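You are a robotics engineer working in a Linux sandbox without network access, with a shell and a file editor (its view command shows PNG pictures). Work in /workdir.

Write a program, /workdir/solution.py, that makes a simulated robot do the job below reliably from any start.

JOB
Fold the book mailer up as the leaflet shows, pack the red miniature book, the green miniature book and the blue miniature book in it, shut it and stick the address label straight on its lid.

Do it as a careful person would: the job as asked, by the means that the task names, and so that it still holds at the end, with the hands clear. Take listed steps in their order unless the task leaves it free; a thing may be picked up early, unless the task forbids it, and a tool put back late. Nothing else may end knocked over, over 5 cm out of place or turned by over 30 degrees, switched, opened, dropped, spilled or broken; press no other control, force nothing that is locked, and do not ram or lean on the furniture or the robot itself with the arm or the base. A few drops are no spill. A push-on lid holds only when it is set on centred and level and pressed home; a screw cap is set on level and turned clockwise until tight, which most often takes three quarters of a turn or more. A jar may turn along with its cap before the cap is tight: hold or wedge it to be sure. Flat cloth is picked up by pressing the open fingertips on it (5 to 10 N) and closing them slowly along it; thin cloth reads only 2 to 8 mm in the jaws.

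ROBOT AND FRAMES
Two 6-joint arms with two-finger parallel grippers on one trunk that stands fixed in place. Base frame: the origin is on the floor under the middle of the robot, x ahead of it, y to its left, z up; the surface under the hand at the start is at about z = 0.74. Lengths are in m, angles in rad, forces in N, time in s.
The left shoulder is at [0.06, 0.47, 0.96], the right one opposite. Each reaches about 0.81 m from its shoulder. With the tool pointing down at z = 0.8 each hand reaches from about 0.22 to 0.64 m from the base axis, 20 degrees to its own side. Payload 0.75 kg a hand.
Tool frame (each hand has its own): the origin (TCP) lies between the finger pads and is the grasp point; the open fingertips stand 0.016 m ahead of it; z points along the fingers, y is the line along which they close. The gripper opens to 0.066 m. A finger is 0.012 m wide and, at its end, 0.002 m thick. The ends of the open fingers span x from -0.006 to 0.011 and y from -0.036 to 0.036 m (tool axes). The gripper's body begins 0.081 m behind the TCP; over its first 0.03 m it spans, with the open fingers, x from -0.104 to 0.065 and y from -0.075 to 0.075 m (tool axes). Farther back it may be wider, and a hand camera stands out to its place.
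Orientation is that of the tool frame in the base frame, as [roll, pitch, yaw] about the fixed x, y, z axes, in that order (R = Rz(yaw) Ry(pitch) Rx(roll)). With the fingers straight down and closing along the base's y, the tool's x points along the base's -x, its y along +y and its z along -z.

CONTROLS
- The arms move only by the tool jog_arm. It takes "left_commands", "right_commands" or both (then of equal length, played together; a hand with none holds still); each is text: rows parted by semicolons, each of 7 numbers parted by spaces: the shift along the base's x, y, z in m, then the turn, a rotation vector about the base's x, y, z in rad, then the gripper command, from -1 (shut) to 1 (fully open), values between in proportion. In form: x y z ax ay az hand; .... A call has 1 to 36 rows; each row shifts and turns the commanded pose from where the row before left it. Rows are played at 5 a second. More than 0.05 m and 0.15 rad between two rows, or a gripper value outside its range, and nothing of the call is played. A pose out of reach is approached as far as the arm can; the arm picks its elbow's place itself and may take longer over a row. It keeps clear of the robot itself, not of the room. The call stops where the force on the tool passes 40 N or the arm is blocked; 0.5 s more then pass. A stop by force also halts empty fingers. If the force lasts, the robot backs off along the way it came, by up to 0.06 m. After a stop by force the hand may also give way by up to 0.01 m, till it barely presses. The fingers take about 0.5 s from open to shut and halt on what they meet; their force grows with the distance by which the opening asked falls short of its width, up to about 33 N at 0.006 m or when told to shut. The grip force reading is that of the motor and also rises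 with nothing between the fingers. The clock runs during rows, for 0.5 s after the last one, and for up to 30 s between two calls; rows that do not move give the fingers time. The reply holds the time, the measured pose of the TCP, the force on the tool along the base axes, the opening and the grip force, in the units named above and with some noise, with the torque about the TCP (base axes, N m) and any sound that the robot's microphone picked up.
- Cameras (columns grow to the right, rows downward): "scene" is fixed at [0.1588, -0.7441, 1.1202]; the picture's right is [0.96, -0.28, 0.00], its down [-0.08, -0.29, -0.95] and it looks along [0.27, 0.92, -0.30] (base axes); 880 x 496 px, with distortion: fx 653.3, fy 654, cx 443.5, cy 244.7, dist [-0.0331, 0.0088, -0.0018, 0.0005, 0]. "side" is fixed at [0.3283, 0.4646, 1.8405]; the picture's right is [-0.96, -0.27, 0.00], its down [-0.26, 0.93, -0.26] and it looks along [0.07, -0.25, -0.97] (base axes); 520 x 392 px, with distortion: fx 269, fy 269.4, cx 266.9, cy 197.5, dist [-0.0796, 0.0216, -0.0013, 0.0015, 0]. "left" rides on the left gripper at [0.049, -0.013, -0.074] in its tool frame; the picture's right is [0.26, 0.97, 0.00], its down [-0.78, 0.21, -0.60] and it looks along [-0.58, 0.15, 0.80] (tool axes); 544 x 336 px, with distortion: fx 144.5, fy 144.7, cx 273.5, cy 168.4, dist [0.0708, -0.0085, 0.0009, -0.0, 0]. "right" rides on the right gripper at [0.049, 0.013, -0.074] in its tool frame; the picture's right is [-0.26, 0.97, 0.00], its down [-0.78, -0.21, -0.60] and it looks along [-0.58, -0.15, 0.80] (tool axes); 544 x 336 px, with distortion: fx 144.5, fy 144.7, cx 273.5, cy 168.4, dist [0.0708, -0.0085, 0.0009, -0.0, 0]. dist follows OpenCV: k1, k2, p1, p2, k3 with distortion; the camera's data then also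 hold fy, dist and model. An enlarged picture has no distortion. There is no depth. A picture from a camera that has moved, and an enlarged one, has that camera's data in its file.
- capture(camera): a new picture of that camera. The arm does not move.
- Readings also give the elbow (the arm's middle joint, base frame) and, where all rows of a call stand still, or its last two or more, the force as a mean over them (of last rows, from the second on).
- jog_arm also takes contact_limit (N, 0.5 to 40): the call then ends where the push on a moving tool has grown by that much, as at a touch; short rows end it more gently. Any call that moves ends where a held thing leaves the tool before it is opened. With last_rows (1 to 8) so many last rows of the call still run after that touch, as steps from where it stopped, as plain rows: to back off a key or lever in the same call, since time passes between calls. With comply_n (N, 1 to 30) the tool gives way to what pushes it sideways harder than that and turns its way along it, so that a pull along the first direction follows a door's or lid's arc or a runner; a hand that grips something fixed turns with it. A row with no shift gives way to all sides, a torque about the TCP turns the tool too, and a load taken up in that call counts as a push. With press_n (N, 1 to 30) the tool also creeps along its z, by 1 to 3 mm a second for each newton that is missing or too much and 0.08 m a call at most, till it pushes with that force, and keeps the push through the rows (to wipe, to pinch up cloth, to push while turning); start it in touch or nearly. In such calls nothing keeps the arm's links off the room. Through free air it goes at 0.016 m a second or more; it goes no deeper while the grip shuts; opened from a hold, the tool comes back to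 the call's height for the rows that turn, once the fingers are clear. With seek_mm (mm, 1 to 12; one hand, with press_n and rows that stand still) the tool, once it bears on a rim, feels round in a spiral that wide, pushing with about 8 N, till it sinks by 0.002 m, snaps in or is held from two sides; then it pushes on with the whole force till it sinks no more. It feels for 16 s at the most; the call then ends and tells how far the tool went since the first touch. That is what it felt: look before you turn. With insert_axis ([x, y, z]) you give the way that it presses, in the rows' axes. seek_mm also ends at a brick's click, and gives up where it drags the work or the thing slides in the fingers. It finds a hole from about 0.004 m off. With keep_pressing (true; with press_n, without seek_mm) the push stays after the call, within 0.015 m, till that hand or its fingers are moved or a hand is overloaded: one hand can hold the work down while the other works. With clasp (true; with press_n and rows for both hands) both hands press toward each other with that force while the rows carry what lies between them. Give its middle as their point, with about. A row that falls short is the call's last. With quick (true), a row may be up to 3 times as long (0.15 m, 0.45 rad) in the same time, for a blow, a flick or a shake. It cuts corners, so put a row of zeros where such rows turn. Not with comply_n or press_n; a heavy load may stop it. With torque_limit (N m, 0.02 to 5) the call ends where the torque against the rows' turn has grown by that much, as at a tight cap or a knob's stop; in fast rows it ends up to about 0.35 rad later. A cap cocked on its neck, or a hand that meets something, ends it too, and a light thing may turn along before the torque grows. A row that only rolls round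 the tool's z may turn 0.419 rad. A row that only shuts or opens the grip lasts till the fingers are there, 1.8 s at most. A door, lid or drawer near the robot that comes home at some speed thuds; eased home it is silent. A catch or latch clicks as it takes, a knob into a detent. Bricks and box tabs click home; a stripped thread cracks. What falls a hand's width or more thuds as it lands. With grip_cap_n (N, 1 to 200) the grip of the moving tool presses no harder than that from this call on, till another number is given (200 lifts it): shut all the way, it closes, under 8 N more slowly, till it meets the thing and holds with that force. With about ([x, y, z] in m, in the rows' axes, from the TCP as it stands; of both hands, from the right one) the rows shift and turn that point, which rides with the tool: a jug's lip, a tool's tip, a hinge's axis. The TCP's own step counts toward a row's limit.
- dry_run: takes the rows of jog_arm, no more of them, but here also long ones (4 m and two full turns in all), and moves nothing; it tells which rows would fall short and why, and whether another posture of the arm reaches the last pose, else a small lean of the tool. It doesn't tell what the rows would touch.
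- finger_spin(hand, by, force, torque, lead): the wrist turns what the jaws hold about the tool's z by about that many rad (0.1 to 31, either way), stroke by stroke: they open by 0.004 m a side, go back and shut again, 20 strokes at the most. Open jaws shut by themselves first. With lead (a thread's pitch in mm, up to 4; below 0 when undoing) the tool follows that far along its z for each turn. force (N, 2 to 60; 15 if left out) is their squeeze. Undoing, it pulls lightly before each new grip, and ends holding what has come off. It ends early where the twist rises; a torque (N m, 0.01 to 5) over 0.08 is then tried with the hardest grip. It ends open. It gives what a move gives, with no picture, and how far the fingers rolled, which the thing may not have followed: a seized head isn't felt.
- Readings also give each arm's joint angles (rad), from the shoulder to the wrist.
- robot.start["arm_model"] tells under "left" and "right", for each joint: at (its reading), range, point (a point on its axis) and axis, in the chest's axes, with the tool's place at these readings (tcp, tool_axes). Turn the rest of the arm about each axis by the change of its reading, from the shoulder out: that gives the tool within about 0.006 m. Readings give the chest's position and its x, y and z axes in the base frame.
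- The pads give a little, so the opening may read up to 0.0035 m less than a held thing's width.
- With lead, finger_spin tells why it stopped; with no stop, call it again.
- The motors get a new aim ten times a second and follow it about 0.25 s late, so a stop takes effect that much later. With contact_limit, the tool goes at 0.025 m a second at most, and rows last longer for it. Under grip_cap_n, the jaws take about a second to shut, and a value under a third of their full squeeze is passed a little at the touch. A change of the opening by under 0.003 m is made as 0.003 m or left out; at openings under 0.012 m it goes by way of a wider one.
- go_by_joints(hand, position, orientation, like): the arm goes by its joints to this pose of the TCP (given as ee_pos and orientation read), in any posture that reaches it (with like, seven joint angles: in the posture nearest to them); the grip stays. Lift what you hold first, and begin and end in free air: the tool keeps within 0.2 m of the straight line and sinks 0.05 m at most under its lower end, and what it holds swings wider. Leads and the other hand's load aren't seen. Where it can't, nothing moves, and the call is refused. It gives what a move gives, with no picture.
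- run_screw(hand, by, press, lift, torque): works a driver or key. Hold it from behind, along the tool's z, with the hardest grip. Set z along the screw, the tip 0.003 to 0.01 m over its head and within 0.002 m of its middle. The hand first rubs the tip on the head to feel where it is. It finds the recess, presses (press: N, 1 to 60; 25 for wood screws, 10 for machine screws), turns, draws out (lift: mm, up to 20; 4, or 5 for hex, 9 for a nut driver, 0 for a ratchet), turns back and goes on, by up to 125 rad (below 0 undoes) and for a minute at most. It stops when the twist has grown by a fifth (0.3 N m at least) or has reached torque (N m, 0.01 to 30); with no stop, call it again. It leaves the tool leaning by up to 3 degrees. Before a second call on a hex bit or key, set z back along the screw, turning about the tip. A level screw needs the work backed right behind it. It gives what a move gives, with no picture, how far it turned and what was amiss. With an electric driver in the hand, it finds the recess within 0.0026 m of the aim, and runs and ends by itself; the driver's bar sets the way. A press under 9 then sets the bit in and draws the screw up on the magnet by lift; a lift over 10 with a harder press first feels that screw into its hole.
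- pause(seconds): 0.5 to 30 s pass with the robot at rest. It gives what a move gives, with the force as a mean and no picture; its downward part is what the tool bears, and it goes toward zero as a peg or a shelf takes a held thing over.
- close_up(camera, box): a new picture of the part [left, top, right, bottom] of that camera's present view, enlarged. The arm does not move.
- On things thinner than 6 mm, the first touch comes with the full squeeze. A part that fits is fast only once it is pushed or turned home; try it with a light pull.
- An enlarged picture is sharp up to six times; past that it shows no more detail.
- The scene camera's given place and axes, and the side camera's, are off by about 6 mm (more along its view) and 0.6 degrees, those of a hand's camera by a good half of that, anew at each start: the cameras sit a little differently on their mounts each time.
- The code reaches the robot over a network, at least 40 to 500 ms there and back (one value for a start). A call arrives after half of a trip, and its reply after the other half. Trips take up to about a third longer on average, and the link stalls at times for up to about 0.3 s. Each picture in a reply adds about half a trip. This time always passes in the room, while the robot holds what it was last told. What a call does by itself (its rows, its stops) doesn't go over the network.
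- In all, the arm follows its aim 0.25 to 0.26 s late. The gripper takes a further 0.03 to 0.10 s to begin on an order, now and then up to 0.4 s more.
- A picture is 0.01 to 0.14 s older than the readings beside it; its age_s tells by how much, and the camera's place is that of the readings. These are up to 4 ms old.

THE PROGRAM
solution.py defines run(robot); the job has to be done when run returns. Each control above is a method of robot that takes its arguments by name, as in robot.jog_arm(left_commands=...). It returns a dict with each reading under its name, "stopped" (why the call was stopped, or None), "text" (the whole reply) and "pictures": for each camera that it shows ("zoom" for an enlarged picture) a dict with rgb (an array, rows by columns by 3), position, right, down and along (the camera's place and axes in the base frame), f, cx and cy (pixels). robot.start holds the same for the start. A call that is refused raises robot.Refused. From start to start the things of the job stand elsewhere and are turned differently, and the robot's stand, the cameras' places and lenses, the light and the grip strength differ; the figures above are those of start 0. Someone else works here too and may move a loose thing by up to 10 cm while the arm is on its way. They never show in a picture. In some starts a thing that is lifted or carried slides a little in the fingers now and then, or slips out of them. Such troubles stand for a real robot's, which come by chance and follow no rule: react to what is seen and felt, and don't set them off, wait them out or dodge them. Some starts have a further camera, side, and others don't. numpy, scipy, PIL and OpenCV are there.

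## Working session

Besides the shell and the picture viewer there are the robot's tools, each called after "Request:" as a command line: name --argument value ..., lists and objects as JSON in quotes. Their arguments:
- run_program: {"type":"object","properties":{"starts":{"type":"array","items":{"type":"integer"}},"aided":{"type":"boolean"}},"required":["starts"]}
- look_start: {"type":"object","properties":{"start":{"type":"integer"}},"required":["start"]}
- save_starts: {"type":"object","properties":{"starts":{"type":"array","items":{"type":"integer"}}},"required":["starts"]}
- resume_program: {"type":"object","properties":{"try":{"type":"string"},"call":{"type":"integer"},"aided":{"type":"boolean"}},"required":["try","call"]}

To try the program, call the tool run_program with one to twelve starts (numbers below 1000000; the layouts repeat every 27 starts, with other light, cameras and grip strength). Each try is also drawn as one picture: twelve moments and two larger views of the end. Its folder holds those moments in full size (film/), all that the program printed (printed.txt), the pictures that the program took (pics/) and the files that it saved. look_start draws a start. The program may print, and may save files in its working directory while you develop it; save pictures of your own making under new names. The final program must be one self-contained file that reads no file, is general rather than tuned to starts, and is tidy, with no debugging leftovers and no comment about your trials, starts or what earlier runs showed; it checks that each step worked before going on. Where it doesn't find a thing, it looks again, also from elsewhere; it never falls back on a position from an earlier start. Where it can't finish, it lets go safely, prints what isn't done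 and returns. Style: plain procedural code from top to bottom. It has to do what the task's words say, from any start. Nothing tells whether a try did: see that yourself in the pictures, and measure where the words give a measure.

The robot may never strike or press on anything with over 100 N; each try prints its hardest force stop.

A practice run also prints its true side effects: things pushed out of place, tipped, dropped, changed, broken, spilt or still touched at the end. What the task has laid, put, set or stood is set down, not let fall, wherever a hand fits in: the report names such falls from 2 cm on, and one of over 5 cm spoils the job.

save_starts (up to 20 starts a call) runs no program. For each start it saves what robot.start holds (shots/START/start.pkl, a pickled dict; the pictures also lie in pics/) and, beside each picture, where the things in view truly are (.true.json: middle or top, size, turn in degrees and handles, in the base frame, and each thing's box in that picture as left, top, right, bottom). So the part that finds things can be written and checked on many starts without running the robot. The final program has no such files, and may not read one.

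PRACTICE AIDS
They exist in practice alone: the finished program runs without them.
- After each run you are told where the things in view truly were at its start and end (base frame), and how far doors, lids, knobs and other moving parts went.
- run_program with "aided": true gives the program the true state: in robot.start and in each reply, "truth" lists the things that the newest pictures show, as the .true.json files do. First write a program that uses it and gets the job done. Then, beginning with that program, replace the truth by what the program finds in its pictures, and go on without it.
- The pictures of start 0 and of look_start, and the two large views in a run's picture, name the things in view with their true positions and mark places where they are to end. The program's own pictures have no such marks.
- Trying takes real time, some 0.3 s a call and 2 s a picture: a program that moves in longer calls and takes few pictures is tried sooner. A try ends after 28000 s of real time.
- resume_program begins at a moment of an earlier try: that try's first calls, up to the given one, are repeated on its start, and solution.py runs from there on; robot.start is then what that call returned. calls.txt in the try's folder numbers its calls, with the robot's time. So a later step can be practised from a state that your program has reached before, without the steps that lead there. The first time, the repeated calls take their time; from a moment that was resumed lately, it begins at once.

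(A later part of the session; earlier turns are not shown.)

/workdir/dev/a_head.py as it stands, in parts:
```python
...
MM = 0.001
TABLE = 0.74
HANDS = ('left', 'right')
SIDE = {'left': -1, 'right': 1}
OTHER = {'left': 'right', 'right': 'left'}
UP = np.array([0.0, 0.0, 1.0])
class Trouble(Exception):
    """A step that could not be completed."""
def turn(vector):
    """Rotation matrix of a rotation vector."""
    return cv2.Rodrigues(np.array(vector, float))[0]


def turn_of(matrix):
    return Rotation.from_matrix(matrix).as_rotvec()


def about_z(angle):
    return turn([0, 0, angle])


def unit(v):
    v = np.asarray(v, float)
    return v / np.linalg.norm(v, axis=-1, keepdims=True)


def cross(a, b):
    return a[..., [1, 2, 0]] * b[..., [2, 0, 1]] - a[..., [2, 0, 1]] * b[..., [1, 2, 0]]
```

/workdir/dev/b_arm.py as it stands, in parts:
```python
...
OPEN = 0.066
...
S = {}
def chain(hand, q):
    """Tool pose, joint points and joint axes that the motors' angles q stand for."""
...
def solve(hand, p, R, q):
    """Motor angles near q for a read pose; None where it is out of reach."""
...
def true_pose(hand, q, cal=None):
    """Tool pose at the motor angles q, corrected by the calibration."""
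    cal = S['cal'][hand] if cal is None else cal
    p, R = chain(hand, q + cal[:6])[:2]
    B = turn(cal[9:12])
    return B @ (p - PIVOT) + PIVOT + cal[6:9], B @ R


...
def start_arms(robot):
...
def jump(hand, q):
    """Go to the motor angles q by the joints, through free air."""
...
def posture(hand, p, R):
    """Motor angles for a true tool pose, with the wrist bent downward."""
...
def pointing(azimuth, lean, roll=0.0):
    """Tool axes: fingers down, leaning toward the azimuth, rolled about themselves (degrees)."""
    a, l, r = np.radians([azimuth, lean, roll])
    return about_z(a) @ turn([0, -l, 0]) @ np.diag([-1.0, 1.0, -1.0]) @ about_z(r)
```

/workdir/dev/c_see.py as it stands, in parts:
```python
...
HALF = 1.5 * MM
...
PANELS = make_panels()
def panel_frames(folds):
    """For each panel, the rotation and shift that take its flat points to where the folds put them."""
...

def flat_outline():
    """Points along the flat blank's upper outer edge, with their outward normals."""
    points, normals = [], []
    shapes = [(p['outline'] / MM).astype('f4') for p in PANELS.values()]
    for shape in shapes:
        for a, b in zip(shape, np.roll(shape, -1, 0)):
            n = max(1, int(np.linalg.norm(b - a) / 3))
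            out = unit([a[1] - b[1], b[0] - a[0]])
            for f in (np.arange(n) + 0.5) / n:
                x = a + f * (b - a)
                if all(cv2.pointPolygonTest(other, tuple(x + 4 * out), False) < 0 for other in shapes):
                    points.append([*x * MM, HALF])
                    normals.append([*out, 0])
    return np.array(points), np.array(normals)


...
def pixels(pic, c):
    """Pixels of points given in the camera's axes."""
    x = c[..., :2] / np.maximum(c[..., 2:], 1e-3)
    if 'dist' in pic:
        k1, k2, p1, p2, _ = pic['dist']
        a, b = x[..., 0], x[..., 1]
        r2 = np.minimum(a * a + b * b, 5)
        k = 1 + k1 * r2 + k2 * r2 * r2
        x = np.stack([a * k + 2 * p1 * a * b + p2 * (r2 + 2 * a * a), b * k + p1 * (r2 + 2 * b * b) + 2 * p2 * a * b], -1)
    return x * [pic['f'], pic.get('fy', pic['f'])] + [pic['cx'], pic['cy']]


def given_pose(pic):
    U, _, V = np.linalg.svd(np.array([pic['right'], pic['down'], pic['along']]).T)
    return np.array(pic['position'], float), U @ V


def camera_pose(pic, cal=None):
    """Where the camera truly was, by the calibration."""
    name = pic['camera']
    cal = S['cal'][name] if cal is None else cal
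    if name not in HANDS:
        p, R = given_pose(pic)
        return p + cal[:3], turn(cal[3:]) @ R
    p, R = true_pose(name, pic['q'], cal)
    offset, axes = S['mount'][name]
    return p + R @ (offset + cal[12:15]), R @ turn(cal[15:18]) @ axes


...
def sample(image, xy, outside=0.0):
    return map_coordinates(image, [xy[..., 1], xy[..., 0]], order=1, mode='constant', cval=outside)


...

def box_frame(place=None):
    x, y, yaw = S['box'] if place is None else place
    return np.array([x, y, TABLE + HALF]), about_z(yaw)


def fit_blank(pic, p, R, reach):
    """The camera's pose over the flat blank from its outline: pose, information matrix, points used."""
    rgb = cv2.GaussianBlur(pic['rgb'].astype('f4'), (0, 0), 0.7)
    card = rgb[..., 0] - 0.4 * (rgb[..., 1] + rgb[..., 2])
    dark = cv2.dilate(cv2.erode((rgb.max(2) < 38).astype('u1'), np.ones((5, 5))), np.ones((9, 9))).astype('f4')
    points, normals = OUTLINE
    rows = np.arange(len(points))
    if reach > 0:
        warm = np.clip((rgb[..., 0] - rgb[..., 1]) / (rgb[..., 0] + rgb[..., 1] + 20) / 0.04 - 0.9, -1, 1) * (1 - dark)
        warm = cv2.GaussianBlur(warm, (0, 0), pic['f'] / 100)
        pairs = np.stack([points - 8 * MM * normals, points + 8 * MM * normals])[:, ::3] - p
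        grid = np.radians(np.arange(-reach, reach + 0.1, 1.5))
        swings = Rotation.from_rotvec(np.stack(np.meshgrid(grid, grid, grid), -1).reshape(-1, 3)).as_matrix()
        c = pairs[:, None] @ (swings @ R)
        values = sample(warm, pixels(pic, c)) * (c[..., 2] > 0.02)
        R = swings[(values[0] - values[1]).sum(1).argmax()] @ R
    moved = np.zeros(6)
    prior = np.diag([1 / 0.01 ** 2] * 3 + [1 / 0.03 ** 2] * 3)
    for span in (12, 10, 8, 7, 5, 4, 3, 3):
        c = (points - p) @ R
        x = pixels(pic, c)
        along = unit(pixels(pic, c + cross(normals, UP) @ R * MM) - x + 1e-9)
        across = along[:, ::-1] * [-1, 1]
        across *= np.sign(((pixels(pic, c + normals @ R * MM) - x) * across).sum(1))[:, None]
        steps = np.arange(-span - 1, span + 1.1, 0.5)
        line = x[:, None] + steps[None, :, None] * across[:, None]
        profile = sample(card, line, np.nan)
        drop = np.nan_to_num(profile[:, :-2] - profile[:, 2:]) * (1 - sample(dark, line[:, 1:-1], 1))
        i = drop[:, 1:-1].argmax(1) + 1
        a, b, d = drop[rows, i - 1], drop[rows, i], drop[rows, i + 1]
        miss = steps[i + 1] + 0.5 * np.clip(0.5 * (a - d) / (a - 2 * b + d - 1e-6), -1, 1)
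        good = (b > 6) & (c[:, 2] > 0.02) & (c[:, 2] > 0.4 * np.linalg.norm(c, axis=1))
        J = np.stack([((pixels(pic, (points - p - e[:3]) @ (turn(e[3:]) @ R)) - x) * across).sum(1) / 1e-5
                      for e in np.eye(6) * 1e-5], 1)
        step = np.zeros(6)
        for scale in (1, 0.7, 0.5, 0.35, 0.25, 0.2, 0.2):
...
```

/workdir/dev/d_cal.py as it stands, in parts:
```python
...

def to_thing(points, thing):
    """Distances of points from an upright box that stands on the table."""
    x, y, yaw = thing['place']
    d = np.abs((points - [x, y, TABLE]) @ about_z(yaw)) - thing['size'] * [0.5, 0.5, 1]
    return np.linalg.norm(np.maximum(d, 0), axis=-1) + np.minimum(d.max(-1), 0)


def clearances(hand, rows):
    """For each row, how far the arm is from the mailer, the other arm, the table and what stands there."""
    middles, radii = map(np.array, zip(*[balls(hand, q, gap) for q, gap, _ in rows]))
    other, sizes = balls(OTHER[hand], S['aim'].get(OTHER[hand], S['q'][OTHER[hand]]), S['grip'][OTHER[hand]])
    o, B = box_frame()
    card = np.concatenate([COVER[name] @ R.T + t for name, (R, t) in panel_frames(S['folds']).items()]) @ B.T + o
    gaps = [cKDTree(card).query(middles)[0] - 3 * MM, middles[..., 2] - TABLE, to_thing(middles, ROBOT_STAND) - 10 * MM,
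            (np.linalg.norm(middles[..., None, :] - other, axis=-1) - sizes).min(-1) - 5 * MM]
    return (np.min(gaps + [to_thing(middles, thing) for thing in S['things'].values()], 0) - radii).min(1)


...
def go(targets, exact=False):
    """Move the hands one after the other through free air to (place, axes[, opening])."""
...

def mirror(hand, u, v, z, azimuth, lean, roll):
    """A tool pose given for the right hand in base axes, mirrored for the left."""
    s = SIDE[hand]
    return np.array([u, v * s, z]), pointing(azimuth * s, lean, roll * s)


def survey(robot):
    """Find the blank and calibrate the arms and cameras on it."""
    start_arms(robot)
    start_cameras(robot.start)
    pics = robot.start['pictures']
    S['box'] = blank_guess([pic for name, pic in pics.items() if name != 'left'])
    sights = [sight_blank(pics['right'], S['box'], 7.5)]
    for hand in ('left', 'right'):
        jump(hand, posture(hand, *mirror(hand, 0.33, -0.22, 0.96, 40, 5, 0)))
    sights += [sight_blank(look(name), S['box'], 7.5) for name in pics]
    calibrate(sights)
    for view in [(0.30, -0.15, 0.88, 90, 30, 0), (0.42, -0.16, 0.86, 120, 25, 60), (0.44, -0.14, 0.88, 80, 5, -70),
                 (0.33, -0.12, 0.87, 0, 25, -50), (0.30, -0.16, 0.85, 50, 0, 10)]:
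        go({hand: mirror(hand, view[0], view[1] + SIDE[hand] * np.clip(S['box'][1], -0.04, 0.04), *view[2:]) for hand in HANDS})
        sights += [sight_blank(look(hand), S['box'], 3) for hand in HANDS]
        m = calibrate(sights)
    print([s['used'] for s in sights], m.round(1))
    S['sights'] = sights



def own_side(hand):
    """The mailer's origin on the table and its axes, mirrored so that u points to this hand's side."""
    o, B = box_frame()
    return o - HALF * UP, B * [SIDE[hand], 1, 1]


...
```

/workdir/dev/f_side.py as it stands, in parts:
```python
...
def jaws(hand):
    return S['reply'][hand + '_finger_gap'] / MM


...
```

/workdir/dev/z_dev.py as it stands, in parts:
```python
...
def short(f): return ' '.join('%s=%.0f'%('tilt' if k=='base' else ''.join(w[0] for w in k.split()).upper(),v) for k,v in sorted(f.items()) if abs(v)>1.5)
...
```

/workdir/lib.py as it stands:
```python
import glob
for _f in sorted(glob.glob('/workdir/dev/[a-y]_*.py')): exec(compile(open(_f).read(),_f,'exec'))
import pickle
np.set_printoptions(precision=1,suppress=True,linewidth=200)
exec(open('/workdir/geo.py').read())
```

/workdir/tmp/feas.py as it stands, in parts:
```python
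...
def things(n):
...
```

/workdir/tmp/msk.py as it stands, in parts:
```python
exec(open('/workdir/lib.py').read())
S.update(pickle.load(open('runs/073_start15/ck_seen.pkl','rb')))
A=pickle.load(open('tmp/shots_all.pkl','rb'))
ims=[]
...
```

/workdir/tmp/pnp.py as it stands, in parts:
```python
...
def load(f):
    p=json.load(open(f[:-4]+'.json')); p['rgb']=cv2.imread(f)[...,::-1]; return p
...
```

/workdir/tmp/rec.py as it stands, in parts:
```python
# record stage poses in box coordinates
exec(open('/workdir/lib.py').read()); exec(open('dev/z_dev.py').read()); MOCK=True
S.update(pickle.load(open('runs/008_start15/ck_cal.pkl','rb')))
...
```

View /workdir/tmp/a.png

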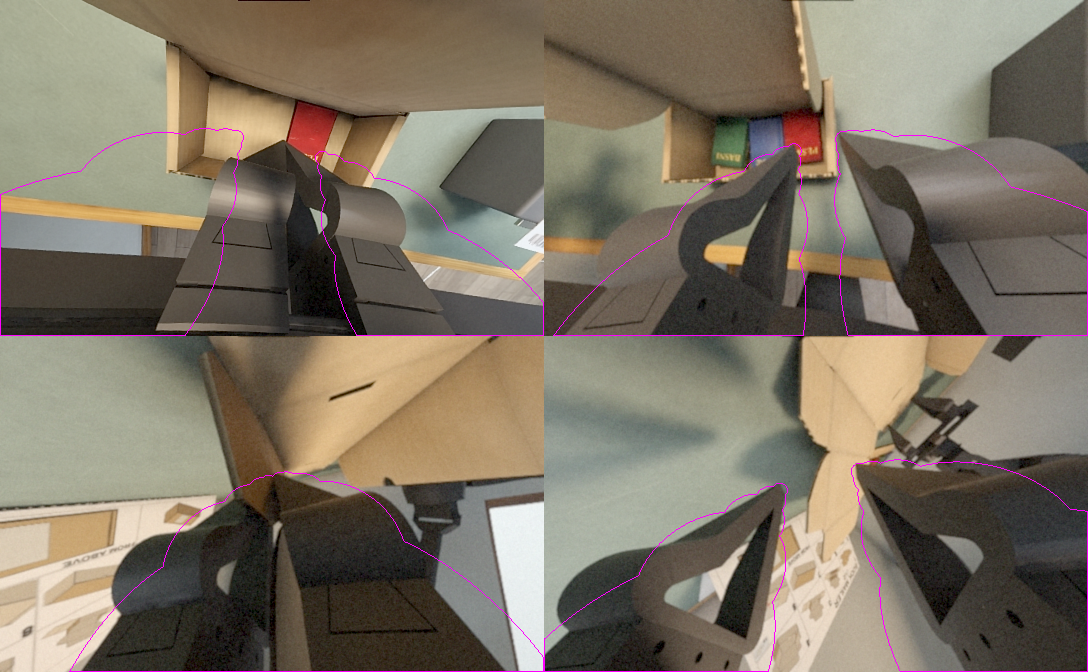

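```bash
cd /workdir && cp -r dev old/dev_077 && python3 - <<'E'
src=open('dev/c_see.py').read()
shape=src[:src.index('def flat_outline')]
shape+='''def box_frame(place=None):
    x, y, yaw = S['box'] if place is None else place
    return np.array([x, y, TABLE + HALF]), about_z(yaw)


def panel_points(outline, step=10 * MM):
    """Points that cover a flat panel."""
    x, y = np.meshgrid(*[np.arange(a, b, step) for a, b in zip(outline.min(0), outline.max(0))])
    inside = [p for p in np.c_[x.ravel(), y.ravel()] if cv2.pointPolygonTest(outline.astype('f4'), tuple(p), False) > 0]
    edges = [a + f * (b - a) for a, b in zip(outline, np.roll(outline, -1, 0))
             for f in np.arange(0, 1, step / np.linalg.norm(b - a))]
    return np.pad(np.array(inside + edges), ((0, 0), (0, 1)))


def panel_chart():
    """Which panel lies at each millimetre of the flat blank, whose base is at the chart's middle."""
    chart = np.full((601, 601), -1, 'i2')
    for k, panel in enumerate(PANELS.values()):
        cv2.fillPoly(chart, [np.round((panel['outline'] / MM + 300) * 16).astype('i4')], k, shift=4)
    return chart


def panel_edges():
    """Points along the panels' edges: place, outward normal, own panel, and the panel beyond (-1 for none)."""
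    edges = []
    for k, panel in enumerate(PANELS.values()):
        for a, b in zip(panel['outline'], np.roll(panel['outline'], -1, 0)):
            n = max(1, int(np.linalg.norm(b - a) / (4 * MM)))
            out = unit([a[1] - b[1], b[0] - a[0]])
            for x in a + (np.arange(n)[:, None] + 0.5) / n * (b - a):
                beyond = max(CHART[tuple(np.round(x / MM + d * out + 300).astype(int)[::-1])] for d in (2, 4))
                edges.append(([*x, 0], [*out, 0], k, beyond))
    return [np.array(column) for column in zip(*edges)]


def riders(name):
    """The panels that a crease carries along."""
    return [name] + [rider for child, panel in PANELS.items() if panel['parent'] == name for rider in riders(child)]


COVER = {name: panel_points(panel['outline']) for name, panel in PANELS.items()}
CHART = panel_chart()
EDGE, EDGE_OUT, EDGE_PANEL, EDGE_BEYOND = panel_edges()
CARRIES = np.array([[other in riders(name) for other in PANELS] for name in PANELS])


def card_points(folds):
    """Points all over the folded mailer, in its own axes."""
    return np.concatenate([COVER[name] @ R.T + t for name, (R, t) in panel_frames(folds).items()])
'''
open('dev/c_shape.py','w').write(shape)
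E
rm dev/c_see.py
cat > dev/d_way.py <<'E'


# ---------------------------------------------------------------- ways through free air

FINGER_BALLS = np.array([(3.5, 1.5, 13, 5), (3.5, 5, 2, 9), (2, 10, -14, 15), (0, 14, -38, 23), (0, 14, -62, 24)]) * MM
HAND_BALLS = np.array([(0, y, -86, 25) for y in (-58, -29, 0, 29, 58)] + [
    (54, 0, -80, 27), (-55, 0, -115, 33), (-88, 0, -115, 33), (0, 0, -130, 50), (0, 0, -190, 38)]) * MM
NO_LOAD = np.zeros((0, 4))
ROBOT_STAND = dict(place=np.array([-0.13, 0.0, 0.0]), size=np.array([0.6, 1.6, 0.09]))


def tool_balls(gap):
    """The fingers and the gripper's body as balls in the tool's axes: x, y, z, radius."""
    finger = FINGER_BALLS + [0, gap / 2, 0, 0]
    return np.r_[finger, finger * [1, -1, 1, 1], HAND_BALLS]


def balls(hand, q, gap):
    """The hand with what it holds and the forearm as balls: middles and radii."""
    p, R = true_pose(hand, q)
    joints = chain(hand, q)[2]
    local = np.r_[tool_balls(gap), S['load'][hand]]
    forearm = joints[2] + np.linspace(0, 0.85, 7)[:, None] * (joints[4] - joints[2])
    return np.r_[p + local[:, :3] @ R.T, forearm], np.r_[local[:, 3], [0.032] * 7]


E
python3 - <<'E'
src=open('/workdir/dev/d_cal.py').read()
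a=src[src.index('def to_thing'):src.index('def mirror')]
a=a.replace("np.concatenate([COVER[name] @ R.T + t for name, (R, t) in panel_frames(S['folds']).items()]) @ B.T + o","card_points(S['folds']) @ B.T + o")
b=src[src.index('def own_side'):]
open('/workdir/dev/d_way.py','a').write(a+b.rstrip()+'\n')
E
rm dev/d_cal.py; cd dev; git mv 2>/dev/null; mv h_shut.py m_shut.py; mv g_pack.py l_pack.py; mv f_side.py k_side.py; mv e_fold.py j_fold.py; cd ..
cat > dev/e_cam.py <<'E'


# ---------------------------------------------------------------- cameras

CARD_WARMER = 0.11


def pixels(pic, c):
    """Pixels of points given in the camera's axes."""
    x = c[..., :2] / np.maximum(c[..., 2:], 1e-3)
    if 'dist' in pic:
        k1, k2, p1, p2, _ = pic['dist']
        a, b = x[..., 0], x[..., 1]
        r2 = np.minimum(a * a + b * b, 5)
        k = 1 + k1 * r2 + k2 * r2 * r2
        x = np.stack([a * k + 2 * p1 * a * b + p2 * (r2 + 2 * a * a), b * k + p1 * (r2 + 2 * b * b) + 2 * p2 * a * b], -1)
    return x * [pic['f'], pic.get('fy', pic['f'])] + [pic['cx'], pic['cy']]


def rays(pic, xy):
    """Directions, in the camera's axes, of the rays through pixels."""
    lens = np.array([[pic['f'], 0, pic['cx']], [0, pic.get('fy', pic['f']), pic['cy']], [0, 0, 1]])
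    x = cv2.undistortPoints(xy.reshape(-1, 1, 2).astype('f8'), lens, np.array(pic.get('dist', [0] * 5), float))[:, 0]
    return unit(np.c_[x, np.ones(len(x))])


def given_pose(pic):
    U, _, V = np.linalg.svd(np.array([pic['right'], pic['down'], pic['along']]).T)
    return np.array(pic['position'], float), U @ V


def camera_pose(pic, cal=None):
    """Where the camera truly was, by the calibration."""
    name = pic['camera']
    cal = S['cal'][name] if cal is None else cal
    if name not in HANDS:
        p, R = given_pose(pic)
        return p + cal[:3], turn(cal[3:]) @ R
    p, R = true_pose(name, pic['q'][name], cal)
    offset, axes = S['mount'][name]
    return p + R @ (offset + cal[12:15]), R @ turn(cal[15:18]) @ axes


def sample(image, xy, outside=0.0):
    return map_coordinates(image, [xy[..., 1], xy[..., 0]], order=1, mode='constant', cval=outside)


def sample_at(pic, image, points, outside=0.0):
    """The image's values where the points appear in it."""
    p, R = camera_pose(pic)
    c = (points - p) @ R
    return np.where(c[..., 2] > 0.35 * np.linalg.norm(c, axis=-1), sample(image, pixels(pic, c), outside), outside)


def colours(pic, blur=0.7):
    """Brightness, and how much redder and how much less blue than the bare table each pixel is."""
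    red, green, blue = cv2.split(cv2.GaussianBlur(pic['rgb'].astype('f4'), (0, 0), blur))
    warm, yellow = S['tint'].get(pic['camera'], (0, 0))
    return np.maximum(red, np.maximum(green, blue)), (red - green) / (red + green + 10) - warm, (green - blue) / (green + blue + 10) - yellow


def card_or_table(pic):
    """For each pixel: 1 for card, -1 for the table, 0 where it is too dark or too colourful to tell."""
    bright, warm, yellow = colours(pic, 1.0)
    sure = np.clip((bright - 30) / 25, 0, 1) * np.clip((0.22 - yellow) / 0.05, 0, 1) * np.clip((0.2 - np.abs(warm - 0.05)) / 0.04, 0, 1)
    return np.clip((warm - CARD_WARMER / 2) / 0.03, -1, 1) * sure


def arm_depth(pic):
    """For each pixel, the distance to the arms, where they are in view."""
    height, width = pic['rgb'].shape[:2]
    grid = np.stack(np.meshgrid(np.arange(1.5, width, 4), np.arange(1.5, height, 4)), -1)
    p, R = camera_pose(pic)
    middles, radii = [], []
    for hand in HANDS:
        count = 2 * len(FINGER_BALLS) if hand == pic['camera'] else None
        for column, values in zip((middles, radii), balls(hand, pic['q'][hand], pic['gap'][hand])):
            column.extend(values[:count])
    c, radii = (np.array(middles) - p) @ R, np.array(radii) * 1.1
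    along = rays(pic, grid) @ c.T
    depth = np.where(((c * c).sum(1) - along ** 2 < radii ** 2) & (along > 0), along, 9).min(1).reshape(grid.shape[:2])
    return cv2.resize(cv2.erode(depth.astype('f4'), np.ones((3, 3))), (width, height), interpolation=cv2.INTER_NEAREST)


def note_arms(pic, name):
    """Note in a picture which camera took it and how the arms stood."""
    pic.update(camera=name, q=dict(S['q']), gap={hand: S['reply'][hand + '_finger_gap'] for hand in HANDS})
    if name in HANDS:
        p, R = given_pose(pic)
        offset, axes = S['mount'][name]
        q = solve(name, p - R @ axes.T @ offset, R @ axes.T, S['q'][name])
        pic['q'][name] = S['q'][name] if q is None else q
    return pic


def start_cameras(start):
    """Note how the cameras are mounted, and the colour that the table has in each."""
    S.update(mount={}, tint={}, lens={})
    table = np.stack(np.meshgrid(np.arange(0.3, 0.62, 0.005), np.arange(-0.45, 0.62, 0.005), TABLE), -1)
    for name, pic in start['pictures'].items():
        if name in HANDS:
            p, R = given_pose(pic)
            P, Q = S['read'][name]
            S['mount'][name] = (Q.T @ (p - P), Q.T @ R)
        else:
            S['cal'][name] = np.zeros(6)
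        S['lens'][name] = dict(note_arms(pic, name))
        bright, warm, yellow = [sample_at(pic, image, table) for image in colours(pic, 1.5)]
        lit = bright > 50
        greener = lit & (warm <= np.percentile(warm[lit], 60))
        S['tint'][name] = (np.median(warm[greener]), np.median(yellow[greener]))


def look(name, points=None):
    """A new picture; enlarged round the points where they take up little of the camera's view."""
    if points is not None:
        lens = dict(S['lens'][name], q=S['q'])
        p, R = camera_pose(lens)
        xy = pixels(lens, (points - p) @ R)
        size = np.array(lens['rgb'].shape[1::-1])
        low, high = np.clip(xy.min(0), 0, size), np.clip(xy.max(0), 0, size)
        half = max(((high - low) / size).max(), 0.25) * size / 2
        if half[0] < 0.33 * size[0]:
            middle = np.clip((low + high) / 2, half, size - half)
            box = [int(x) for x in (*(middle - half), *(middle + half))]
            return note_arms(S['robot'].close_up(camera=name, box=box)['pictures']['zoom'], name)
    return note_arms(S['robot'].capture(camera=name)['pictures'][name], name)


def find_shape(views, outlines, z, low, high, cell, yaws):
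    """Where between two corners flat outlines at a height best match views (picture, likeness): place and score."""
    radius = int(max(np.linalg.norm(outline, axis=1).max() for outline in outlines) / cell) + 6
    x, y = np.meshgrid(*[np.arange(a - radius * cell, b + (radius + 1) * cell, cell) for a, b in zip(low, high)])
    total = sum(sample_at(pic, likeness, np.dstack([x, y, np.full_like(x, z)])) for pic, likeness in views).astype('f4')
    best = (-np.inf, None)
    for yaw in yaws:
        shape = np.zeros((2 * radius + 1,) * 2, 'u1')
        for outline in outlines:
            corners = outline @ about_z(yaw)[:2, :2].T / cell + radius
            cv2.fillPoly(shape, [np.round(corners * 16).astype('i4')], 1, shift=4)
        template = (2.0 * shape - cv2.dilate(shape, np.ones((11, 11)))) / shape.sum()
        _, score, _, at = cv2.minMaxLoc(cv2.matchTemplate(total, template.astype('f4'), cv2.TM_CCORR))
        if score > best[0]:
            best = (score, np.array([x[0, at[0] + radius], y[at[1] + radius, 0], yaw]))
    return best[1], best[0]


def edge_profile(image, x, across, span):
    """The image's values along lines across an edge, in half-pixel steps."""
    steps = np.arange(-span, span + 0.1, 0.5)
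    return sample(image, x[:, None] + steps[:, None] * across[:, None], np.nan)


def strongest(strength, span):
    """For each line of edge strengths: where the peak lies, in pixels from the middle, and its height."""
    rows, i = np.arange(len(strength)), strength[:, 1:-1].argmax(1) + 1
    a, b, c = strength[rows, i - 1], strength[rows, i], strength[rows, i + 1]
    return (i + np.clip(0.5 * (a - c) / (a - 2 * b + c - 1e-6), -1, 1)) / 2 - span, b


def outline_drop(pic, x, across, span):
    """How sharply card gives way to table along lines across an edge."""
    redness = edge_profile(pic['redness'], x, across, span + 0.5)
    card = edge_profile(pic['card'], x, across, span + 3)
    return np.nan_to_num((redness[:, :-2] - redness[:, 2:]) * (card[:, :-12] > 0.2) * (card[:, 12:] < -0.2))


def mark_card(pic):
    red, green, blue = cv2.split(cv2.GaussianBlur(pic['rgb'].astype('f4'), (0, 0), 0.7))
    pic.update(card=card_or_table(pic), redness=red - 0.4 * (green + blue), light=np.log(red + green + blue + 40))
E
cat > dev/f_cal.py <<'E'


# ---------------------------------------------------------------- calibrating on the flat blank

ARM_SPREAD = np.r_[np.radians([0.6, 0.5, 0.6, 2.5, 2.0, 2.0]), [4 * MM] * 3, np.radians([0.25, 0.25, 0.4]),
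                   [4 * MM] * 3, np.radians([0.3] * 3)]
FIXED_SPREAD = np.r_[[8 * MM] * 3, np.radians([0.6] * 3)]


def guess_blank(pics):
    """Place and turn of the flat blank, by matching its silhouette on the table."""
    views = [(pic, card_or_table(pic)) for pic in pics]
    outlines = [panel['outline'] for panel in PANELS.values()]
    return find_shape(views, outlines, TABLE + 2 * HALF, (0.15, -0.25), (0.55, 0.35), 5 * MM, np.radians(np.arange(-180, 180, 3)))[0]


def sight_blank(pic, reach):
    """The camera's pose over the flat blank from its outline, searched for so many degrees round."""
    o, B = box_frame()
    p, R = camera_pose(pic)
    p, R = B.T @ (p - o), B.T @ R
    points, normals = EDGE[EDGE_BEYOND < 0] + HALF * UP, EDGE_OUT[EDGE_BEYOND < 0]
    mark_card(pic)
    pairs = np.stack([points - 8 * MM * normals, points + 8 * MM * normals])[:, ::2] - p
    grid = np.radians(np.arange(-reach, reach + 0.1, 1.5))
    swings = Rotation.from_rotvec(np.stack(np.meshgrid(grid, grid, grid), -1).reshape(-1, 3)).as_matrix()
    c = pairs[:, None] @ (swings @ R)
    values = sample(cv2.GaussianBlur(pic['card'], (0, 0), pic['f'] / 100), pixels(pic, c)) * (c[..., 2] > 0.02)
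    R = swings[(values[0] - values[1]).sum(1).argmax()] @ R
    moved = np.zeros(6)
    prior = np.diag([1 / 0.01 ** 2] * 3 + [1 / 0.03 ** 2] * 3)
    for span in (12, 10, 8, 7, 5, 4, 3, 3):
        c = (points - p) @ R
        x = pixels(pic, c)
        across = unit(pixels(pic, c + cross(normals, UP) @ R * MM) - x + 1e-9)[:, ::-1] * [-1, 1]
        across *= np.sign(((pixels(pic, c + normals @ R * MM) - x) * across).sum(1))[:, None]
        miss, drop = strongest(outline_drop(pic, x, across, span), span)
        good = (drop > 3) & (c[:, 2] > 0.02) & (c[:, 2] > 0.4 * np.linalg.norm(c, axis=1))
        J = np.stack([((pixels(pic, (points - p - e[:3]) @ (turn(e[3:]) @ R)) - x) * across).sum(1) / 1e-5
                      for e in np.eye(6) * 1e-5], 1)
        step = np.zeros(6)
        for scale in (1, 0.7, 0.5, 0.35, 0.25, 0.2, 0.2):
            w = good / (1 + ((miss - J @ step) / (span * scale)) ** 2) ** 2
            step = np.linalg.solve((J.T * w) @ J + prior * span / 3, (J.T * w) @ miss - prior @ moved * span / 3)
        moved += step
        p, R = p + step[:3], turn(step[3:]) @ R
    return dict(pic=pic, p=p, R=R, info=(J.T * w) @ J, used=int((w > 0.3).sum()))


def calibrate(sights):
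    """Adjust the arms', the cameras' and the blank's places to all sights; returns each sight's misfit."""
    names = list(S['cal'])
    spread = np.concatenate([ARM_SPREAD if n in HANDS else FIXED_SPREAD for n in names])
    cuts = np.cumsum([len(S['cal'][n]) for n in names])[:-1]
    floor = np.diag([0.4 * MM] * 3 + [np.radians(0.08)] * 3) ** 2
    weights = [np.linalg.cholesky(np.linalg.inv(np.linalg.inv(s['info'] + np.eye(6)) + floor)).T for s in sights]

    def misfits(x):
        cal = dict(zip(names, np.split(x[3:] * spread, cuts)))
        o, B = box_frame(x[:3] * 0.01)
        out = []
        for sight, weight in zip(sights, weights):
            p, R = camera_pose(sight['pic'], cal[sight['pic']['camera']])
            out.append(weight @ np.r_[sight['p'] - B.T @ (p - o), turn_of(sight['R'] @ R.T @ B)])
        return np.array(out)

    def residuals(x):
        m = misfits(x)
        size = np.linalg.norm(m, axis=1, keepdims=True) + 1e-9
        return np.r_[(m * np.sqrt(np.log1p((size / 5) ** 2)) * 5 / size).ravel(), x[3:]]

    x = np.r_[S['box'] / 0.01, np.concatenate([S['cal'][n] for n in names]) / spread]
    x = least_squares(lambda x: np.r_[misfits(x).ravel(), x[3:]], x, method='lm', xtol=1e-4, max_nfev=400).x
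    if np.linalg.norm(misfits(x), axis=1).max() > 5:
        x = least_squares(residuals, x, method='lm', xtol=1e-4, max_nfev=1500).x
    S['box'] = x[:3] * 0.01
    S['cal'].update(zip(names, np.split(x[3:] * spread, cuts)))
    return np.linalg.norm(misfits(x), axis=1)


def survey_pose(hand, x, y, z, azimuth, lean, roll):
    """A tool pose over the blank, given for the right hand and mirrored for the left."""
    s = SIDE[hand]
    return np.array([x, y * s + np.clip(S['box'][1], -0.04, 0.04), z]), pointing(azimuth * s, lean, roll * s), OPEN


def survey():
    """Find the flat blank and calibrate the arms and cameras on it; begin again if it is moved meanwhile."""
    pics = list(S['robot'].start['pictures'].values())
    for _ in range(4):
        S['box'] = guess_blank(pics)
        for hand in HANDS:
            jump(hand, posture(hand, *survey_pose(hand, 0.33, -0.22, 0.96, 40, 5, 0)[:2]))
        pics = [look(name) for name in S['lens']]
        S['box'] = guess_blank(pics)
        sights = [sight_blank(pic, 7.5) for pic in pics]
        calibrate(sights)
        for view in [(0.30, -0.15, 0.88, 90, 30, 0), (0.42, -0.16, 0.86, 120, 25, 60), (0.44, -0.14, 0.88, 80, 5, -70),
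                     (0.33, -0.12, 0.87, 0, 25, -50), (0.30, -0.16, 0.85, 50, 0, 10)]:
            go({hand: survey_pose(hand, *view) for hand in HANDS})
            pics = [look(hand) for hand in HANDS]
            sights += [sight_blank(pic, 3) for pic in pics]
            misfit = calibrate(sights)
        S['sights'] = sights  # DEV
        print([s['used'] for s in sights], misfit.round(1))  # DEV
        if sum(s['used'] < 40 or m > 4 for s, m in zip(sights, misfit) if s['pic']['camera'] in HANDS) < 2:
            return
        S['cal'] = {name: 0 * cal for name, cal in S['cal'].items()}
    raise Trouble('the flat mailer was not found')
E
cat > tmp/t1.py <<'E'
exec(open('/workdir/lib.py').read()); import time
for n in (1,4,7,9,12,21):
    d=pickle.load(open('runs/077_start%d/things.pkl'%n,'rb'))
    st=pickle.load(open('shots/%d/start.pkl'%n,'rb'))
    class Rb: start=st
    start_arms(Rb); start_cameras(st); print(n,{k:(np.array(v)*100).round(1).tolist() for k,v in S['tint'].items()})
    pics=[]
    for s in d['sights']:
        p=dict(s['pic'])
        if 'q' in p: p['q']={p['camera']:p['q']}
        pics.append(p)
    t0=time.time()
    S['box']=guess_blank(pics[1:5]); g=S['box'].copy()
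    sights=[sight_blank(p,7.5) for p in pics[1:5]]; calibrate(sights)
    for k in range(5,15,2): sights+=[sight_blank(p,3) for p in pics[k:k+2]]; m=calibrate(sights)
    print('  ',g*[1000,1000,57.3],S['box']*[1000,1000,57.3],d['box']*[1000,1000,57.3],[s['used'] for s in sights],m,'%.0fs'%(time.time()-t0))
E
python3 tmp/t1.py
```

```text
1 {'scene': [-1.600000023841858, 8.800000190734863], 'right': [-1.600000023841858, 7.599999904632568], 'left': [0.10000000149011612, 9.199999809265137], 'side': [-1.100000023841858, 8.399999618530273]}
   [ 300.   55. -114.] [ 298.8   62.2 -112.9] [ 298.7   62.1 -112.8] [285, 217, 243, 258, 217, 245, 167, 190, 229, 186, 154, 183, 214, 234] [0.1 1.3 0.7 0.1 0.7 1.  0.9 0.6 1.  0.6 0.8 1.2 0.9 0.6] 2s
4 {'scene': [-1.7000000476837158, 12.5], 'right': [-1.399999976158142, 12.300000190734863], 'left': [-2.5999999046325684, 11.600000381469727], 'side': [0.699999988079071, 12.399999618530273]}
   [380. -20. -90.] [382.3 -24.1 -88.9] [378.6 -22.5 -88.7] [285, 230, 220, 246, 206, 211, 158, 171, 181, 182, 226, 213, 221, 234] [0.2 1.1 0.4 0.2 0.9 0.7 0.4 1.5 0.5 1.1 0.7 1.  0.7 1.2] 2s
7 {'scene': [1.2999999523162842, 13.899999618530273], 'right': [-2.700000047683716, 10.800000190734863], 'left': [-2.299999952316284, 12.300000190734863], 'side': [-3.0, 8.0]}
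   [335.  40. -72.] [334.5  50.5 -73.8] [334.6  51.  -73.9] [265, 222, 239, 261, 241, 219, 176, 219, 172, 216, 200, 201, 221, 232] [0.2 1.4 0.7 0.6 0.7 1.4 0.6 1.5 0.9 0.9 0.7 1.  0.4 0.7] 2s
9 {'scene': [-0.800000011920929, 12.800000190734863], 'right': [-10.300000190734863, 3.5999999046325684], 'left': [2.0999999046325684, 12.199999809265137], 'side': [0.10000000149011612, 9.600000381469727]}
   [ 355.   80. -123.] [ 342.3   73.  -122.5] [ 342.2   73.3 -122.5] [231, 213, 228, 266, 216, 244, 184, 197, 209, 198, 177, 213, 211, 213] [0.4 1.6 0.7 0.6 0.8 0.9 1.1 0.7 1.3 1.  0.9 1.1 0.4 0.9] 2s
12 {'scene': [-1.100000023841858, 11.100000381469727], 'right': [-1.399999976158142, 11.399999618530273], 'left': [1.899999976158142, 13.0], 'side': [-0.10000000149011612, 10.5]}
   [ 315.  -25. -105.] [ 308.   -28.2 -104. ] [ 308.2  -28.2 -103.9] [299, 238, 265, 327, 254, 252, 230, 204, 256, 203, 167, 180, 251, 255] [0.3 1.  0.5 0.3 1.1 0.9 0.5 1.1 0.4 1.2 0.9 1.1 0.8 0.9] 2s
21 {'scene': [-2.799999952316284, 9.199999809265137], 'right': [-2.5999999046325684, 7.800000190734863], 'left': [-2.9000000953674316, 11.100000381469727], 'side': [-2.5, 8.5]}
   [380. 100. -63.] [384.8  95.8 -60.6] [385.3  96.3 -60.1] [218, 187, 213, 248, 146, 199, 182, 232, 171, 273, 213, 230, 188, 207] [1.8 1.4 1.2 0.5 1.6 1.  1.2 1.1 1.  0.6 0.6 0.5 1.2 0.5] 2s
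```

```bash
cd /workdir
python3 - <<'E'
s=open('/workdir/dev/f_cal.py').read()
s=s.replace('''        if sum(s['used'] < 40 or m > 4 for s, m in zip(sights, misfit) if s['pic']['camera'] in HANDS) < 2:
            return
''','''        if sum(s['used'] < 40 or m > 4 for s, m in zip(sights, misfit) if s['pic']['camera'] in HANDS) < 2:
            for pic in pics:
                learn_tint(pic)
            return
''')
s=s.replace('''def survey_pose(''','''def learn_tint(pic):
    """Set the camera's colour cast by the blank's own colour."""
    o, B = box_frame()
    bright, warm, _ = [sample_at(pic, image, card_points({}) @ B.T + o) for image in colours(pic)]
    S['tint'][pic['camera']] += np.array([np.median(warm[bright > 60]) - CARD_WARMER, 0])


def survey_pose(''')
open('/workdir/dev/f_cal.py','w').write(s)
s=open('/workdir/dev/e_cam.py').read()
s=s.replace("S['tint'][name] = (np.median(warm[greener]), np.median(yellow[greener]))","S['tint'][name] = np.array([np.median(warm[greener]), np.median(yellow[greener])], 'f4')")
open('/workdir/dev/e_cam.py','w').write(s)
E
cat > dev/g_find.py <<'E'


# ---------------------------------------------------------------- finding the mailer, however it is folded

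NAMES = list(PANELS)
FOLD_RANGE = {'base': (0, 60), 'back': (0, 120), 'front': (0, 120), 'lid': (-20, 96), 'tuck': (-20, 130)}


def make_view(pic):
    """A picture made ready for fitting the mailer to it."""
    mark_card(pic)
    height, width = pic['card'].shape
    p, R = camera_pose(pic)
    xy = np.stack(np.meshgrid(np.arange(3, width, 7), np.arange(3, height, 7)), -1).reshape(-1, 2)
    depth = arm_depth(pic)
    grain = 2 * MM * pic['f'] / max(np.linalg.norm(box_frame()[0] - p), 0.2)
    slopes = [cv2.Sobel(image, cv2.CV_32F, *order) / 8 for image in (pic['light'] / 0.05, pic['card'] / 0.3) for order in ((1, 0), (0, 1))]
    tensor = [cv2.GaussianBlur(slopes[a] * slopes[b] + slopes[a + 2] * slopes[b + 2], (0, 0), max(grain, 1.2)) for a, b in ((0, 0), (0, 1), (1, 1))]
    return dict(pic=pic, p=p, R=R, depth=depth, grain=max(grain, 1.5), tensor=tensor, rays=rays(pic, xy),
                card=pic['card'][xy[:, 1], xy[:, 0]], arms=depth[xy[:, 1], xy[:, 0]])


def placed_frames(place, folds):
    """The panels' rotations and shifts in the base frame."""
    o, B = box_frame(place)
    R, t = map(np.array, zip(*panel_frames(folds).values()))
    return B @ R, t @ B.T + o


def cast(frames, origin, directions):
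    """For each ray, the distance to the first panel that it meets (9 for none), and that panel."""
    R, t = frames
    start, d = np.einsum('kji,kj->ki', R, origin - t), directions @ R
    reach = -start[:, None, 2] / (d[..., 2] + 1e-12)
    cells = np.clip((start[:, None, :2] + reach[..., None] * d[..., :2]) / MM + 300.5, 0, 600).astype(int)
    reach = np.where((CHART[cells[..., 1], cells[..., 0]] == np.arange(len(R))[:, None]) & (reach > 0), reach, 9)
    return reach.min(0), reach.argmin(0)


def seen_edges(view, frames):
    """The panels' edges that the camera would see: points, panels, pixels, normals, and which lie against the room."""
    pic, p, R = view['pic'], view['p'], view['R']
    axes = frames[0][EDGE_PANEL]
    points, out = (axes @ EDGE[..., None])[..., 0] + frames[1][EDGE_PANEL], (axes @ EDGE_OUT[..., None])[..., 0]
    distance = np.linalg.norm(points - p, axis=1)
    ray, face = (points - p) / distance[:, None], axes[..., 2]
    aside = unit(cross(cross(out, face), ray))
    aside *= np.sign((aside * out).sum(1))[:, None]
    x = pixels(pic, ray @ R)
    keep = np.flatnonzero((np.abs((ray * face).sum(1)) > 0.12) & (ray @ R[:, 2] > 0.4) & (distance > 0.03)
                          & (sample(view['depth'], x) > distance))
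    points, ray, aside, face, distance = points[keep], ray[keep], aside[keep], face[keep], distance[keep]
    inside = cast(frames, p, unit(points - MM * aside - p))[0]
    outside, beyond = cast(frames, p, unit(points + 3.5 * MM * aside - p))
    outline = outside == 9
    apart = (outside > distance + 8 * MM) & (EDGE_BEYOND[keep] < 0) & (beyond != EDGE_PANEL[keep])
    seen = (inside > distance - 7 * MM) & (outline | apart)
    points = points + outline[:, None] * HALF * face * np.sign((face * aside).sum(1))[:, None]
    c = (points[seen] - p) @ R
    x = pixels(pic, c)
    across = unit(pixels(pic, c + cross(aside, ray)[seen] @ R * MM) - x + 1e-9)[:, ::-1] * [-1, 1]
    across *= np.sign(((pixels(pic, c + aside[seen] @ R * MM) - x) * across).sum(1))[:, None]
    return points[seen], EDGE_PANEL[keep][seen], x, across, outline[seen]


def likeness(views, place, folds, edges=True):
    """How well the mailer so placed and folded covers card and no table, with its edges on those of the pictures."""
    frames, score = placed_frames(place, folds), 0.0
    for view in views:
        covered = cast(frames, view['p'], view['rays'] @ view['R'].T)[0] < view['arms']
        card = view['card'][covered]
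        score += np.minimum(card, 0.6 * card).sum() * 49 / (2 * view['grain']) ** 2
        if edges:
            _, _, x, across, _ = seen_edges(view, frames)
            a, b, c = [sample(image, x, np.nan) for image in view['tensor']]
            strength = a * across[:, 0] ** 2 + 2 * b * across[:, 0] * across[:, 1] + c * across[:, 1] ** 2
            score += np.nansum(2 * strength / (strength + a + c - strength + 0.5) - 0.8)
    return score


def shift_search(views, place, folds, steps):
    """Shift and turn the mailer while that makes it match the pictures better; place and score."""
    best = likeness(views, place, folds, False)
    for step in steps:
        moves = [sign * step * MM * np.array(way) for way in ((1, 0, 0), (0, 1, 0), (0, 0, 8)) for sign in (1, -1)]
        for _ in range(8):
            scores = [likeness(views, place + m, folds, False) for m in moves]
            if max(scores) <= best + 1:
                break
            best, place = max(scores), place + moves[np.argmax(scores)]
    return place, best


def fold_search(views, place, folds, name):
    """The folds with one crease set to the angle that matches the pictures best."""
    tries = [{**folds, name: angle} for angle in np.r_[folds.get(name, 0.0), np.arange(*FOLD_RANGE.get(name, (-24, 125)), 4.0)]]
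    if name.endswith('outer'):
        top, inner = name.replace('outer', 'top'), name.replace('outer', 'inner')
        tries += [{**folds, name: a, top: b, inner: c} for a, b, c in [(0, 0, 0), (90, 90, 90)] + [
            (a, b, c) for a in range(35, 80, 10) for b, c in ((10, 0), (35, 0), (40, 25), (50, 45))]]
    return max(tries, key=lambda trial: likeness(views, place, trial) + 3 * (trial is tries[0]))


def edge_fit(views, place, folds, loose, spans):
    """Draw the mailer's edges onto those of the pictures: place, folds, and how much of its outline was found there."""
    spread = np.r_[0.02, 0.02, 0.15, [np.radians(15 if name in loose else 0.01 if name == 'base' else 3) for name in NAMES],
                   ([0.7 * MM] * 3 + [np.radians(0.2)] * 3) * len(views)]
    start = np.r_[place, np.radians([folds.get(name, 0.0) for name in NAMES]), np.zeros(6 * len(views))]
    x, count = start.copy(), 3 + len(NAMES)
    for span in spans:
        frames = placed_frames(x[:3], dict(zip(NAMES, np.degrees(x[3:count]))))
        hinges = (frames[0] @ np.array([panel['axis'] for panel in PANELS.values()])[..., None])[..., 0]
        pivots = (frames[0] @ np.array([panel['pivot'] for panel in PANELS.values()])[..., None])[..., 0] + frames[1]
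        parts = []
        for k, view in enumerate(views):
            own = slice(count + 6 * k, count + 6 * k + 6)
            pic, p, R = view['pic'], view['p'] + x[own][:3], turn(x[own][3:]) @ view['R']
            points, panels, xy, across, outline = seen_edges({**view, 'p': p, 'R': R}, frames)
            reach = int(np.ceil(span * view['grain'] / 2))
            light = edge_profile(pic['light'], xy, across, reach + 0.5)
            card = edge_profile(pic['card'], xy, across, reach + 3)
            step = np.nan_to_num(np.abs(light[:, 2:] - light[:, :-2]) * 100 * (np.minimum(card[:, 12:], card[:, :-12]) > -0.3))
            near = np.exp(-0.5 * np.linspace(-1, 1, step.shape[1]) ** 2)
            miss, strength = strongest(np.where(outline[:, None], outline_drop(pic, xy, across, reach), step) * near, reach)
            told = outline & (np.abs(card[:, [2 * reach, 2 * reach + 12]]).min(1) > 0.3)
            slope = np.stack([((pixels(pic, (points + e - p) @ R) - xy) * across).sum(1) / 1e-5 for e in np.eye(3) * 1e-5], 1)
            J = np.zeros((len(points), len(x)))
            J[:, :2], J[:, 2] = slope[:, :2], cross(points - [*x[:2], 0], slope)[:, 2]
            J[:, 3:count] = (cross(points[:, None] - pivots, slope[:, None]) * hinges).sum(2) * CARRIES[:, panels].T
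            J[:, own] = -np.c_[slope, cross(points - p, slope)]
            scale = np.maximum(np.linalg.norm(slope, axis=1) * MM, 0.7)
            parts.append((J / scale[:, None], miss / scale, (strength > 2) * np.where(outline, 0.5, 0.15), told))
        J, miss, weight, told = map(np.concatenate, zip(*parts))
        step = np.zeros(len(x))
        for part in (1, 0.7, 0.5, 0.4, 0.3):
            w = weight / (1 + ((miss - J @ step) / max(span * part, 1.5)) ** 2) ** 2
            step = np.linalg.solve((J.T * w) @ J + np.diag(spread ** -2), (J.T * w) @ miss - (x - start) / spread ** 2)
        x += step
    found = int((told & (w > 0.12)).sum())
    return x[:3], dict(zip(NAMES, np.degrees(x[3:count]))), found, found / max(told.sum(), 1)


def fit_mailer(views, place, folds, loose):
    """Place and folds that match the pictures, starting from a guess; also how many outline points agree, and their share."""
    place = shift_search(views, place, folds, (12, 6, 3))[0]
    if loose:
        place = edge_fit(views, place, folds, (), (10, 6, 4))[0]
    for _ in range(2):
        before = folds
        for name in loose:
            folds = fold_search(views, place, folds, name)
        if all(abs(folds[name] - before.get(name, 0)) < 10 for name in loose):
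            break
        place = edge_fit(views, shift_search(views, place, folds, (6, 3))[0], folds, (), (8, 5))[0]
    return edge_fit(views, place, folds, loose, (10, 7, 5, 4, 3))
E
cat > tmp/t2.py <<'E'
exec(open('/workdir/lib.py').read()); exec(open('dev/z_dev.py').read()); import time,sys
S.update(pickle.load(open('runs/073_start15/ck_seen.pkl','rb')))
S['tint']={h:np.array([-.005,.115],'f4') for h in ('left','right','scene')}; S['load']={h:NO_LOAD for h in HANDS}
A=pickle.load(open('tmp/shots_all.pkl','rb')); rng=np.random.default_rng(0)
def overlay(view,place,folds,text):
    im=np.clip(view['pic']['rgb'][...,::-1].astype(float)**.7*5.5,0,255).astype('u1')
    pts,pan,x,ac,ol=seen_edges(view,placed_frames(place,folds))
    for a,o in zip(x,ol): cv2.circle(im,tuple((a*4).round().astype(int)),3,(255,0,255) if o else (255,255,0),-1,cv2.LINE_AA,2)
    cv2.putText(im,text,(4,16),0,.5,(0,255,255),1); return cv2.resize(im,(544,336))
ims=[]
for i in (map(int,sys.argv[1:]) if sys.argv[1:] else range(0,81,2)):
    run,pic,(box,folds)=A[i]; h=pic['camera']
    if h not in HANDS: continue
    pic=dict(pic); pic['q']={h:pic['q'],OTHER[h]:np.array([-1.5,0,1.5,0,1,0.])}; pic['gap']={'left':.03,'right':.03}
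    S['box']=box; t0=time.time(); v=make_view(pic)
    g=box+rng.normal(size=3)*[.006,.006,.05]; loose=[k for k,a in folds.items() if 20<abs(a) and k in('front','back','lid')][-1:]
    f0={k:a+(rng.normal()*15 if k in loose else 0) for k,a in folds.items()}
    place,f,n,share=fit_mailer([v],g,f0,loose)
    d={k:f[k]-folds.get(k,0) for k in f}
    print(i,(place-box)*[1000,1000,57.3],n,'%.2f'%share,loose,short({k:a for k,a in d.items() if abs(a)>2.5}),'%.1fs'%(time.time()-t0))
    ims.append(overlay(v,place,f,str(i)))
ims=ims[:12]
while len(ims)%3: ims.append(ims[0]*0)
cv2.imwrite('tmp/a.png',np.vstack([np.hstack(ims[i:i+3]) for i in range(0,len(ims),3)]))
E
python3 tmp/t2.py
```

```text
0 [-0.1 -0.3  0.3] 42 0.98 []  0.1s
2 [-0.3  1.8 -0. ] 48 0.96 []  0.1s
4 [19.8 13.1 -6.2] 13 0.19 ['back'] B=-14 0.2s
6 [-7.1  4.7 -2.3] 26 0.90 ['back']  0.3s
10 [-0.4  2.9  0.1] 91 0.94 ['back'] B=-70 0.4s
12 [-1.1  0.9  0. ] 104 0.76 ['back']  0.4s
14 [-1.4  1.3  0.2] 58 0.87 ['back']  0.2s
16 [-24.4 -21.4  -9.9] 17 0.22 ['front'] B=4 F=8 L=3 0.2s
18 [-1.3  2.6  0.4] 70 0.67 ['back'] T=3 0.2s
20 [-8.7 15.3  0.5] 23 0.51 ['back'] B=25 0.4s
22 [0.2 1.  0.1] 40 0.87 []  0.1s
24 [ 0.6  3.2 -0.3] 116 0.90 ['back']  0.2s
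26 [-16.2 -39.4  25.2] 1 0.02 ['front'] F=27 0.3s
28 [17.1 32.  -4.4] 86 0.48 ['front'] B=3 F=8 LBE=-3 0.4s
30 [-0.8  1.3  0.2] 118 0.89 ['front'] F=3 0.2s
32 [ 7.6 -3.1 -3.2] 24 0.31 ['front'] F=43 0.4s
34 [-66.7  14.1  -9.6] 12 0.19 ['front'] F=-48 0.4s
36 [-54.9   8.5   3.9] 20 0.31 ['front'] F=-51 0.4s
38 [0.3 4.7 0.3] 72 0.56 ['back'] B=-108 0.5s
40 [ 4.4 56.9 -0.9] 5 0.14 ['back'] B=13 0.4s
42 [-0.2  0.6  0.2] 43 0.64 ['front'] F=41 0.4s
44 [  7.7 -20.9  10.1] 9 0.05 ['front'] B=4 F=-19 LBE=3 0.2s
46 [ 2.3 -0.6 -1. ] 38 0.59 ['front'] F=12 0.2s
48 [ 1.6 -0.6 -0.4] 31 0.66 ['front'] F=9 0.2s
50 [-2.1  4.2 -4.9] 28 0.60 ['front'] F=-7 0.2s
52 [ 3.4  3.8 -4. ] 33 0.52 ['front'] F=-12 0.4s
54 [35.2 -4.5 -6.4] 44 0.37 ['front'] B=7 F=-59 RBE=3 0.4s
56 [-0.6 -0.2  0.1] 45 0.74 ['front']  0.3s
58 [-0.9  1.4  0.2] 58 0.82 ['front']  0.2s
60 [-0.7  1.4  0.3] 45 0.74 ['front']  0.3s
62 [-0.5  0.2  0.1] 34 0.72 ['front'] F=7 0.2s
64 [ 29.5  19.9 -12.3] 21 0.21 ['front'] F=-34 0.4s
66 [1.6 0.3 0.6] 75 0.93 ['front'] F=-58 0.4s
68 [3.  0.4 0.1] 76 0.85 ['front']  0.2s
70 [2.6 0.2 0.3] 76 0.87 ['front'] F=-66 0.4s
72 [ 1.3  0.3 -0.4] 64 0.72 ['front'] B=3 F=10 0.2s
74 [-2.1 -0.7  0.2] 4 0.40 ['front'] F=4 0.2s
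76 [-1.9  2.1  0.4] 78 0.96 ['front'] F=8 0.4s
78 [-2.9  1.9  0.1] 75 0.85 ['front'] F=13 0.4s
80 [-3.   1.3 -0.2] 80 1.00 ['front'] F=7 0.2s
```

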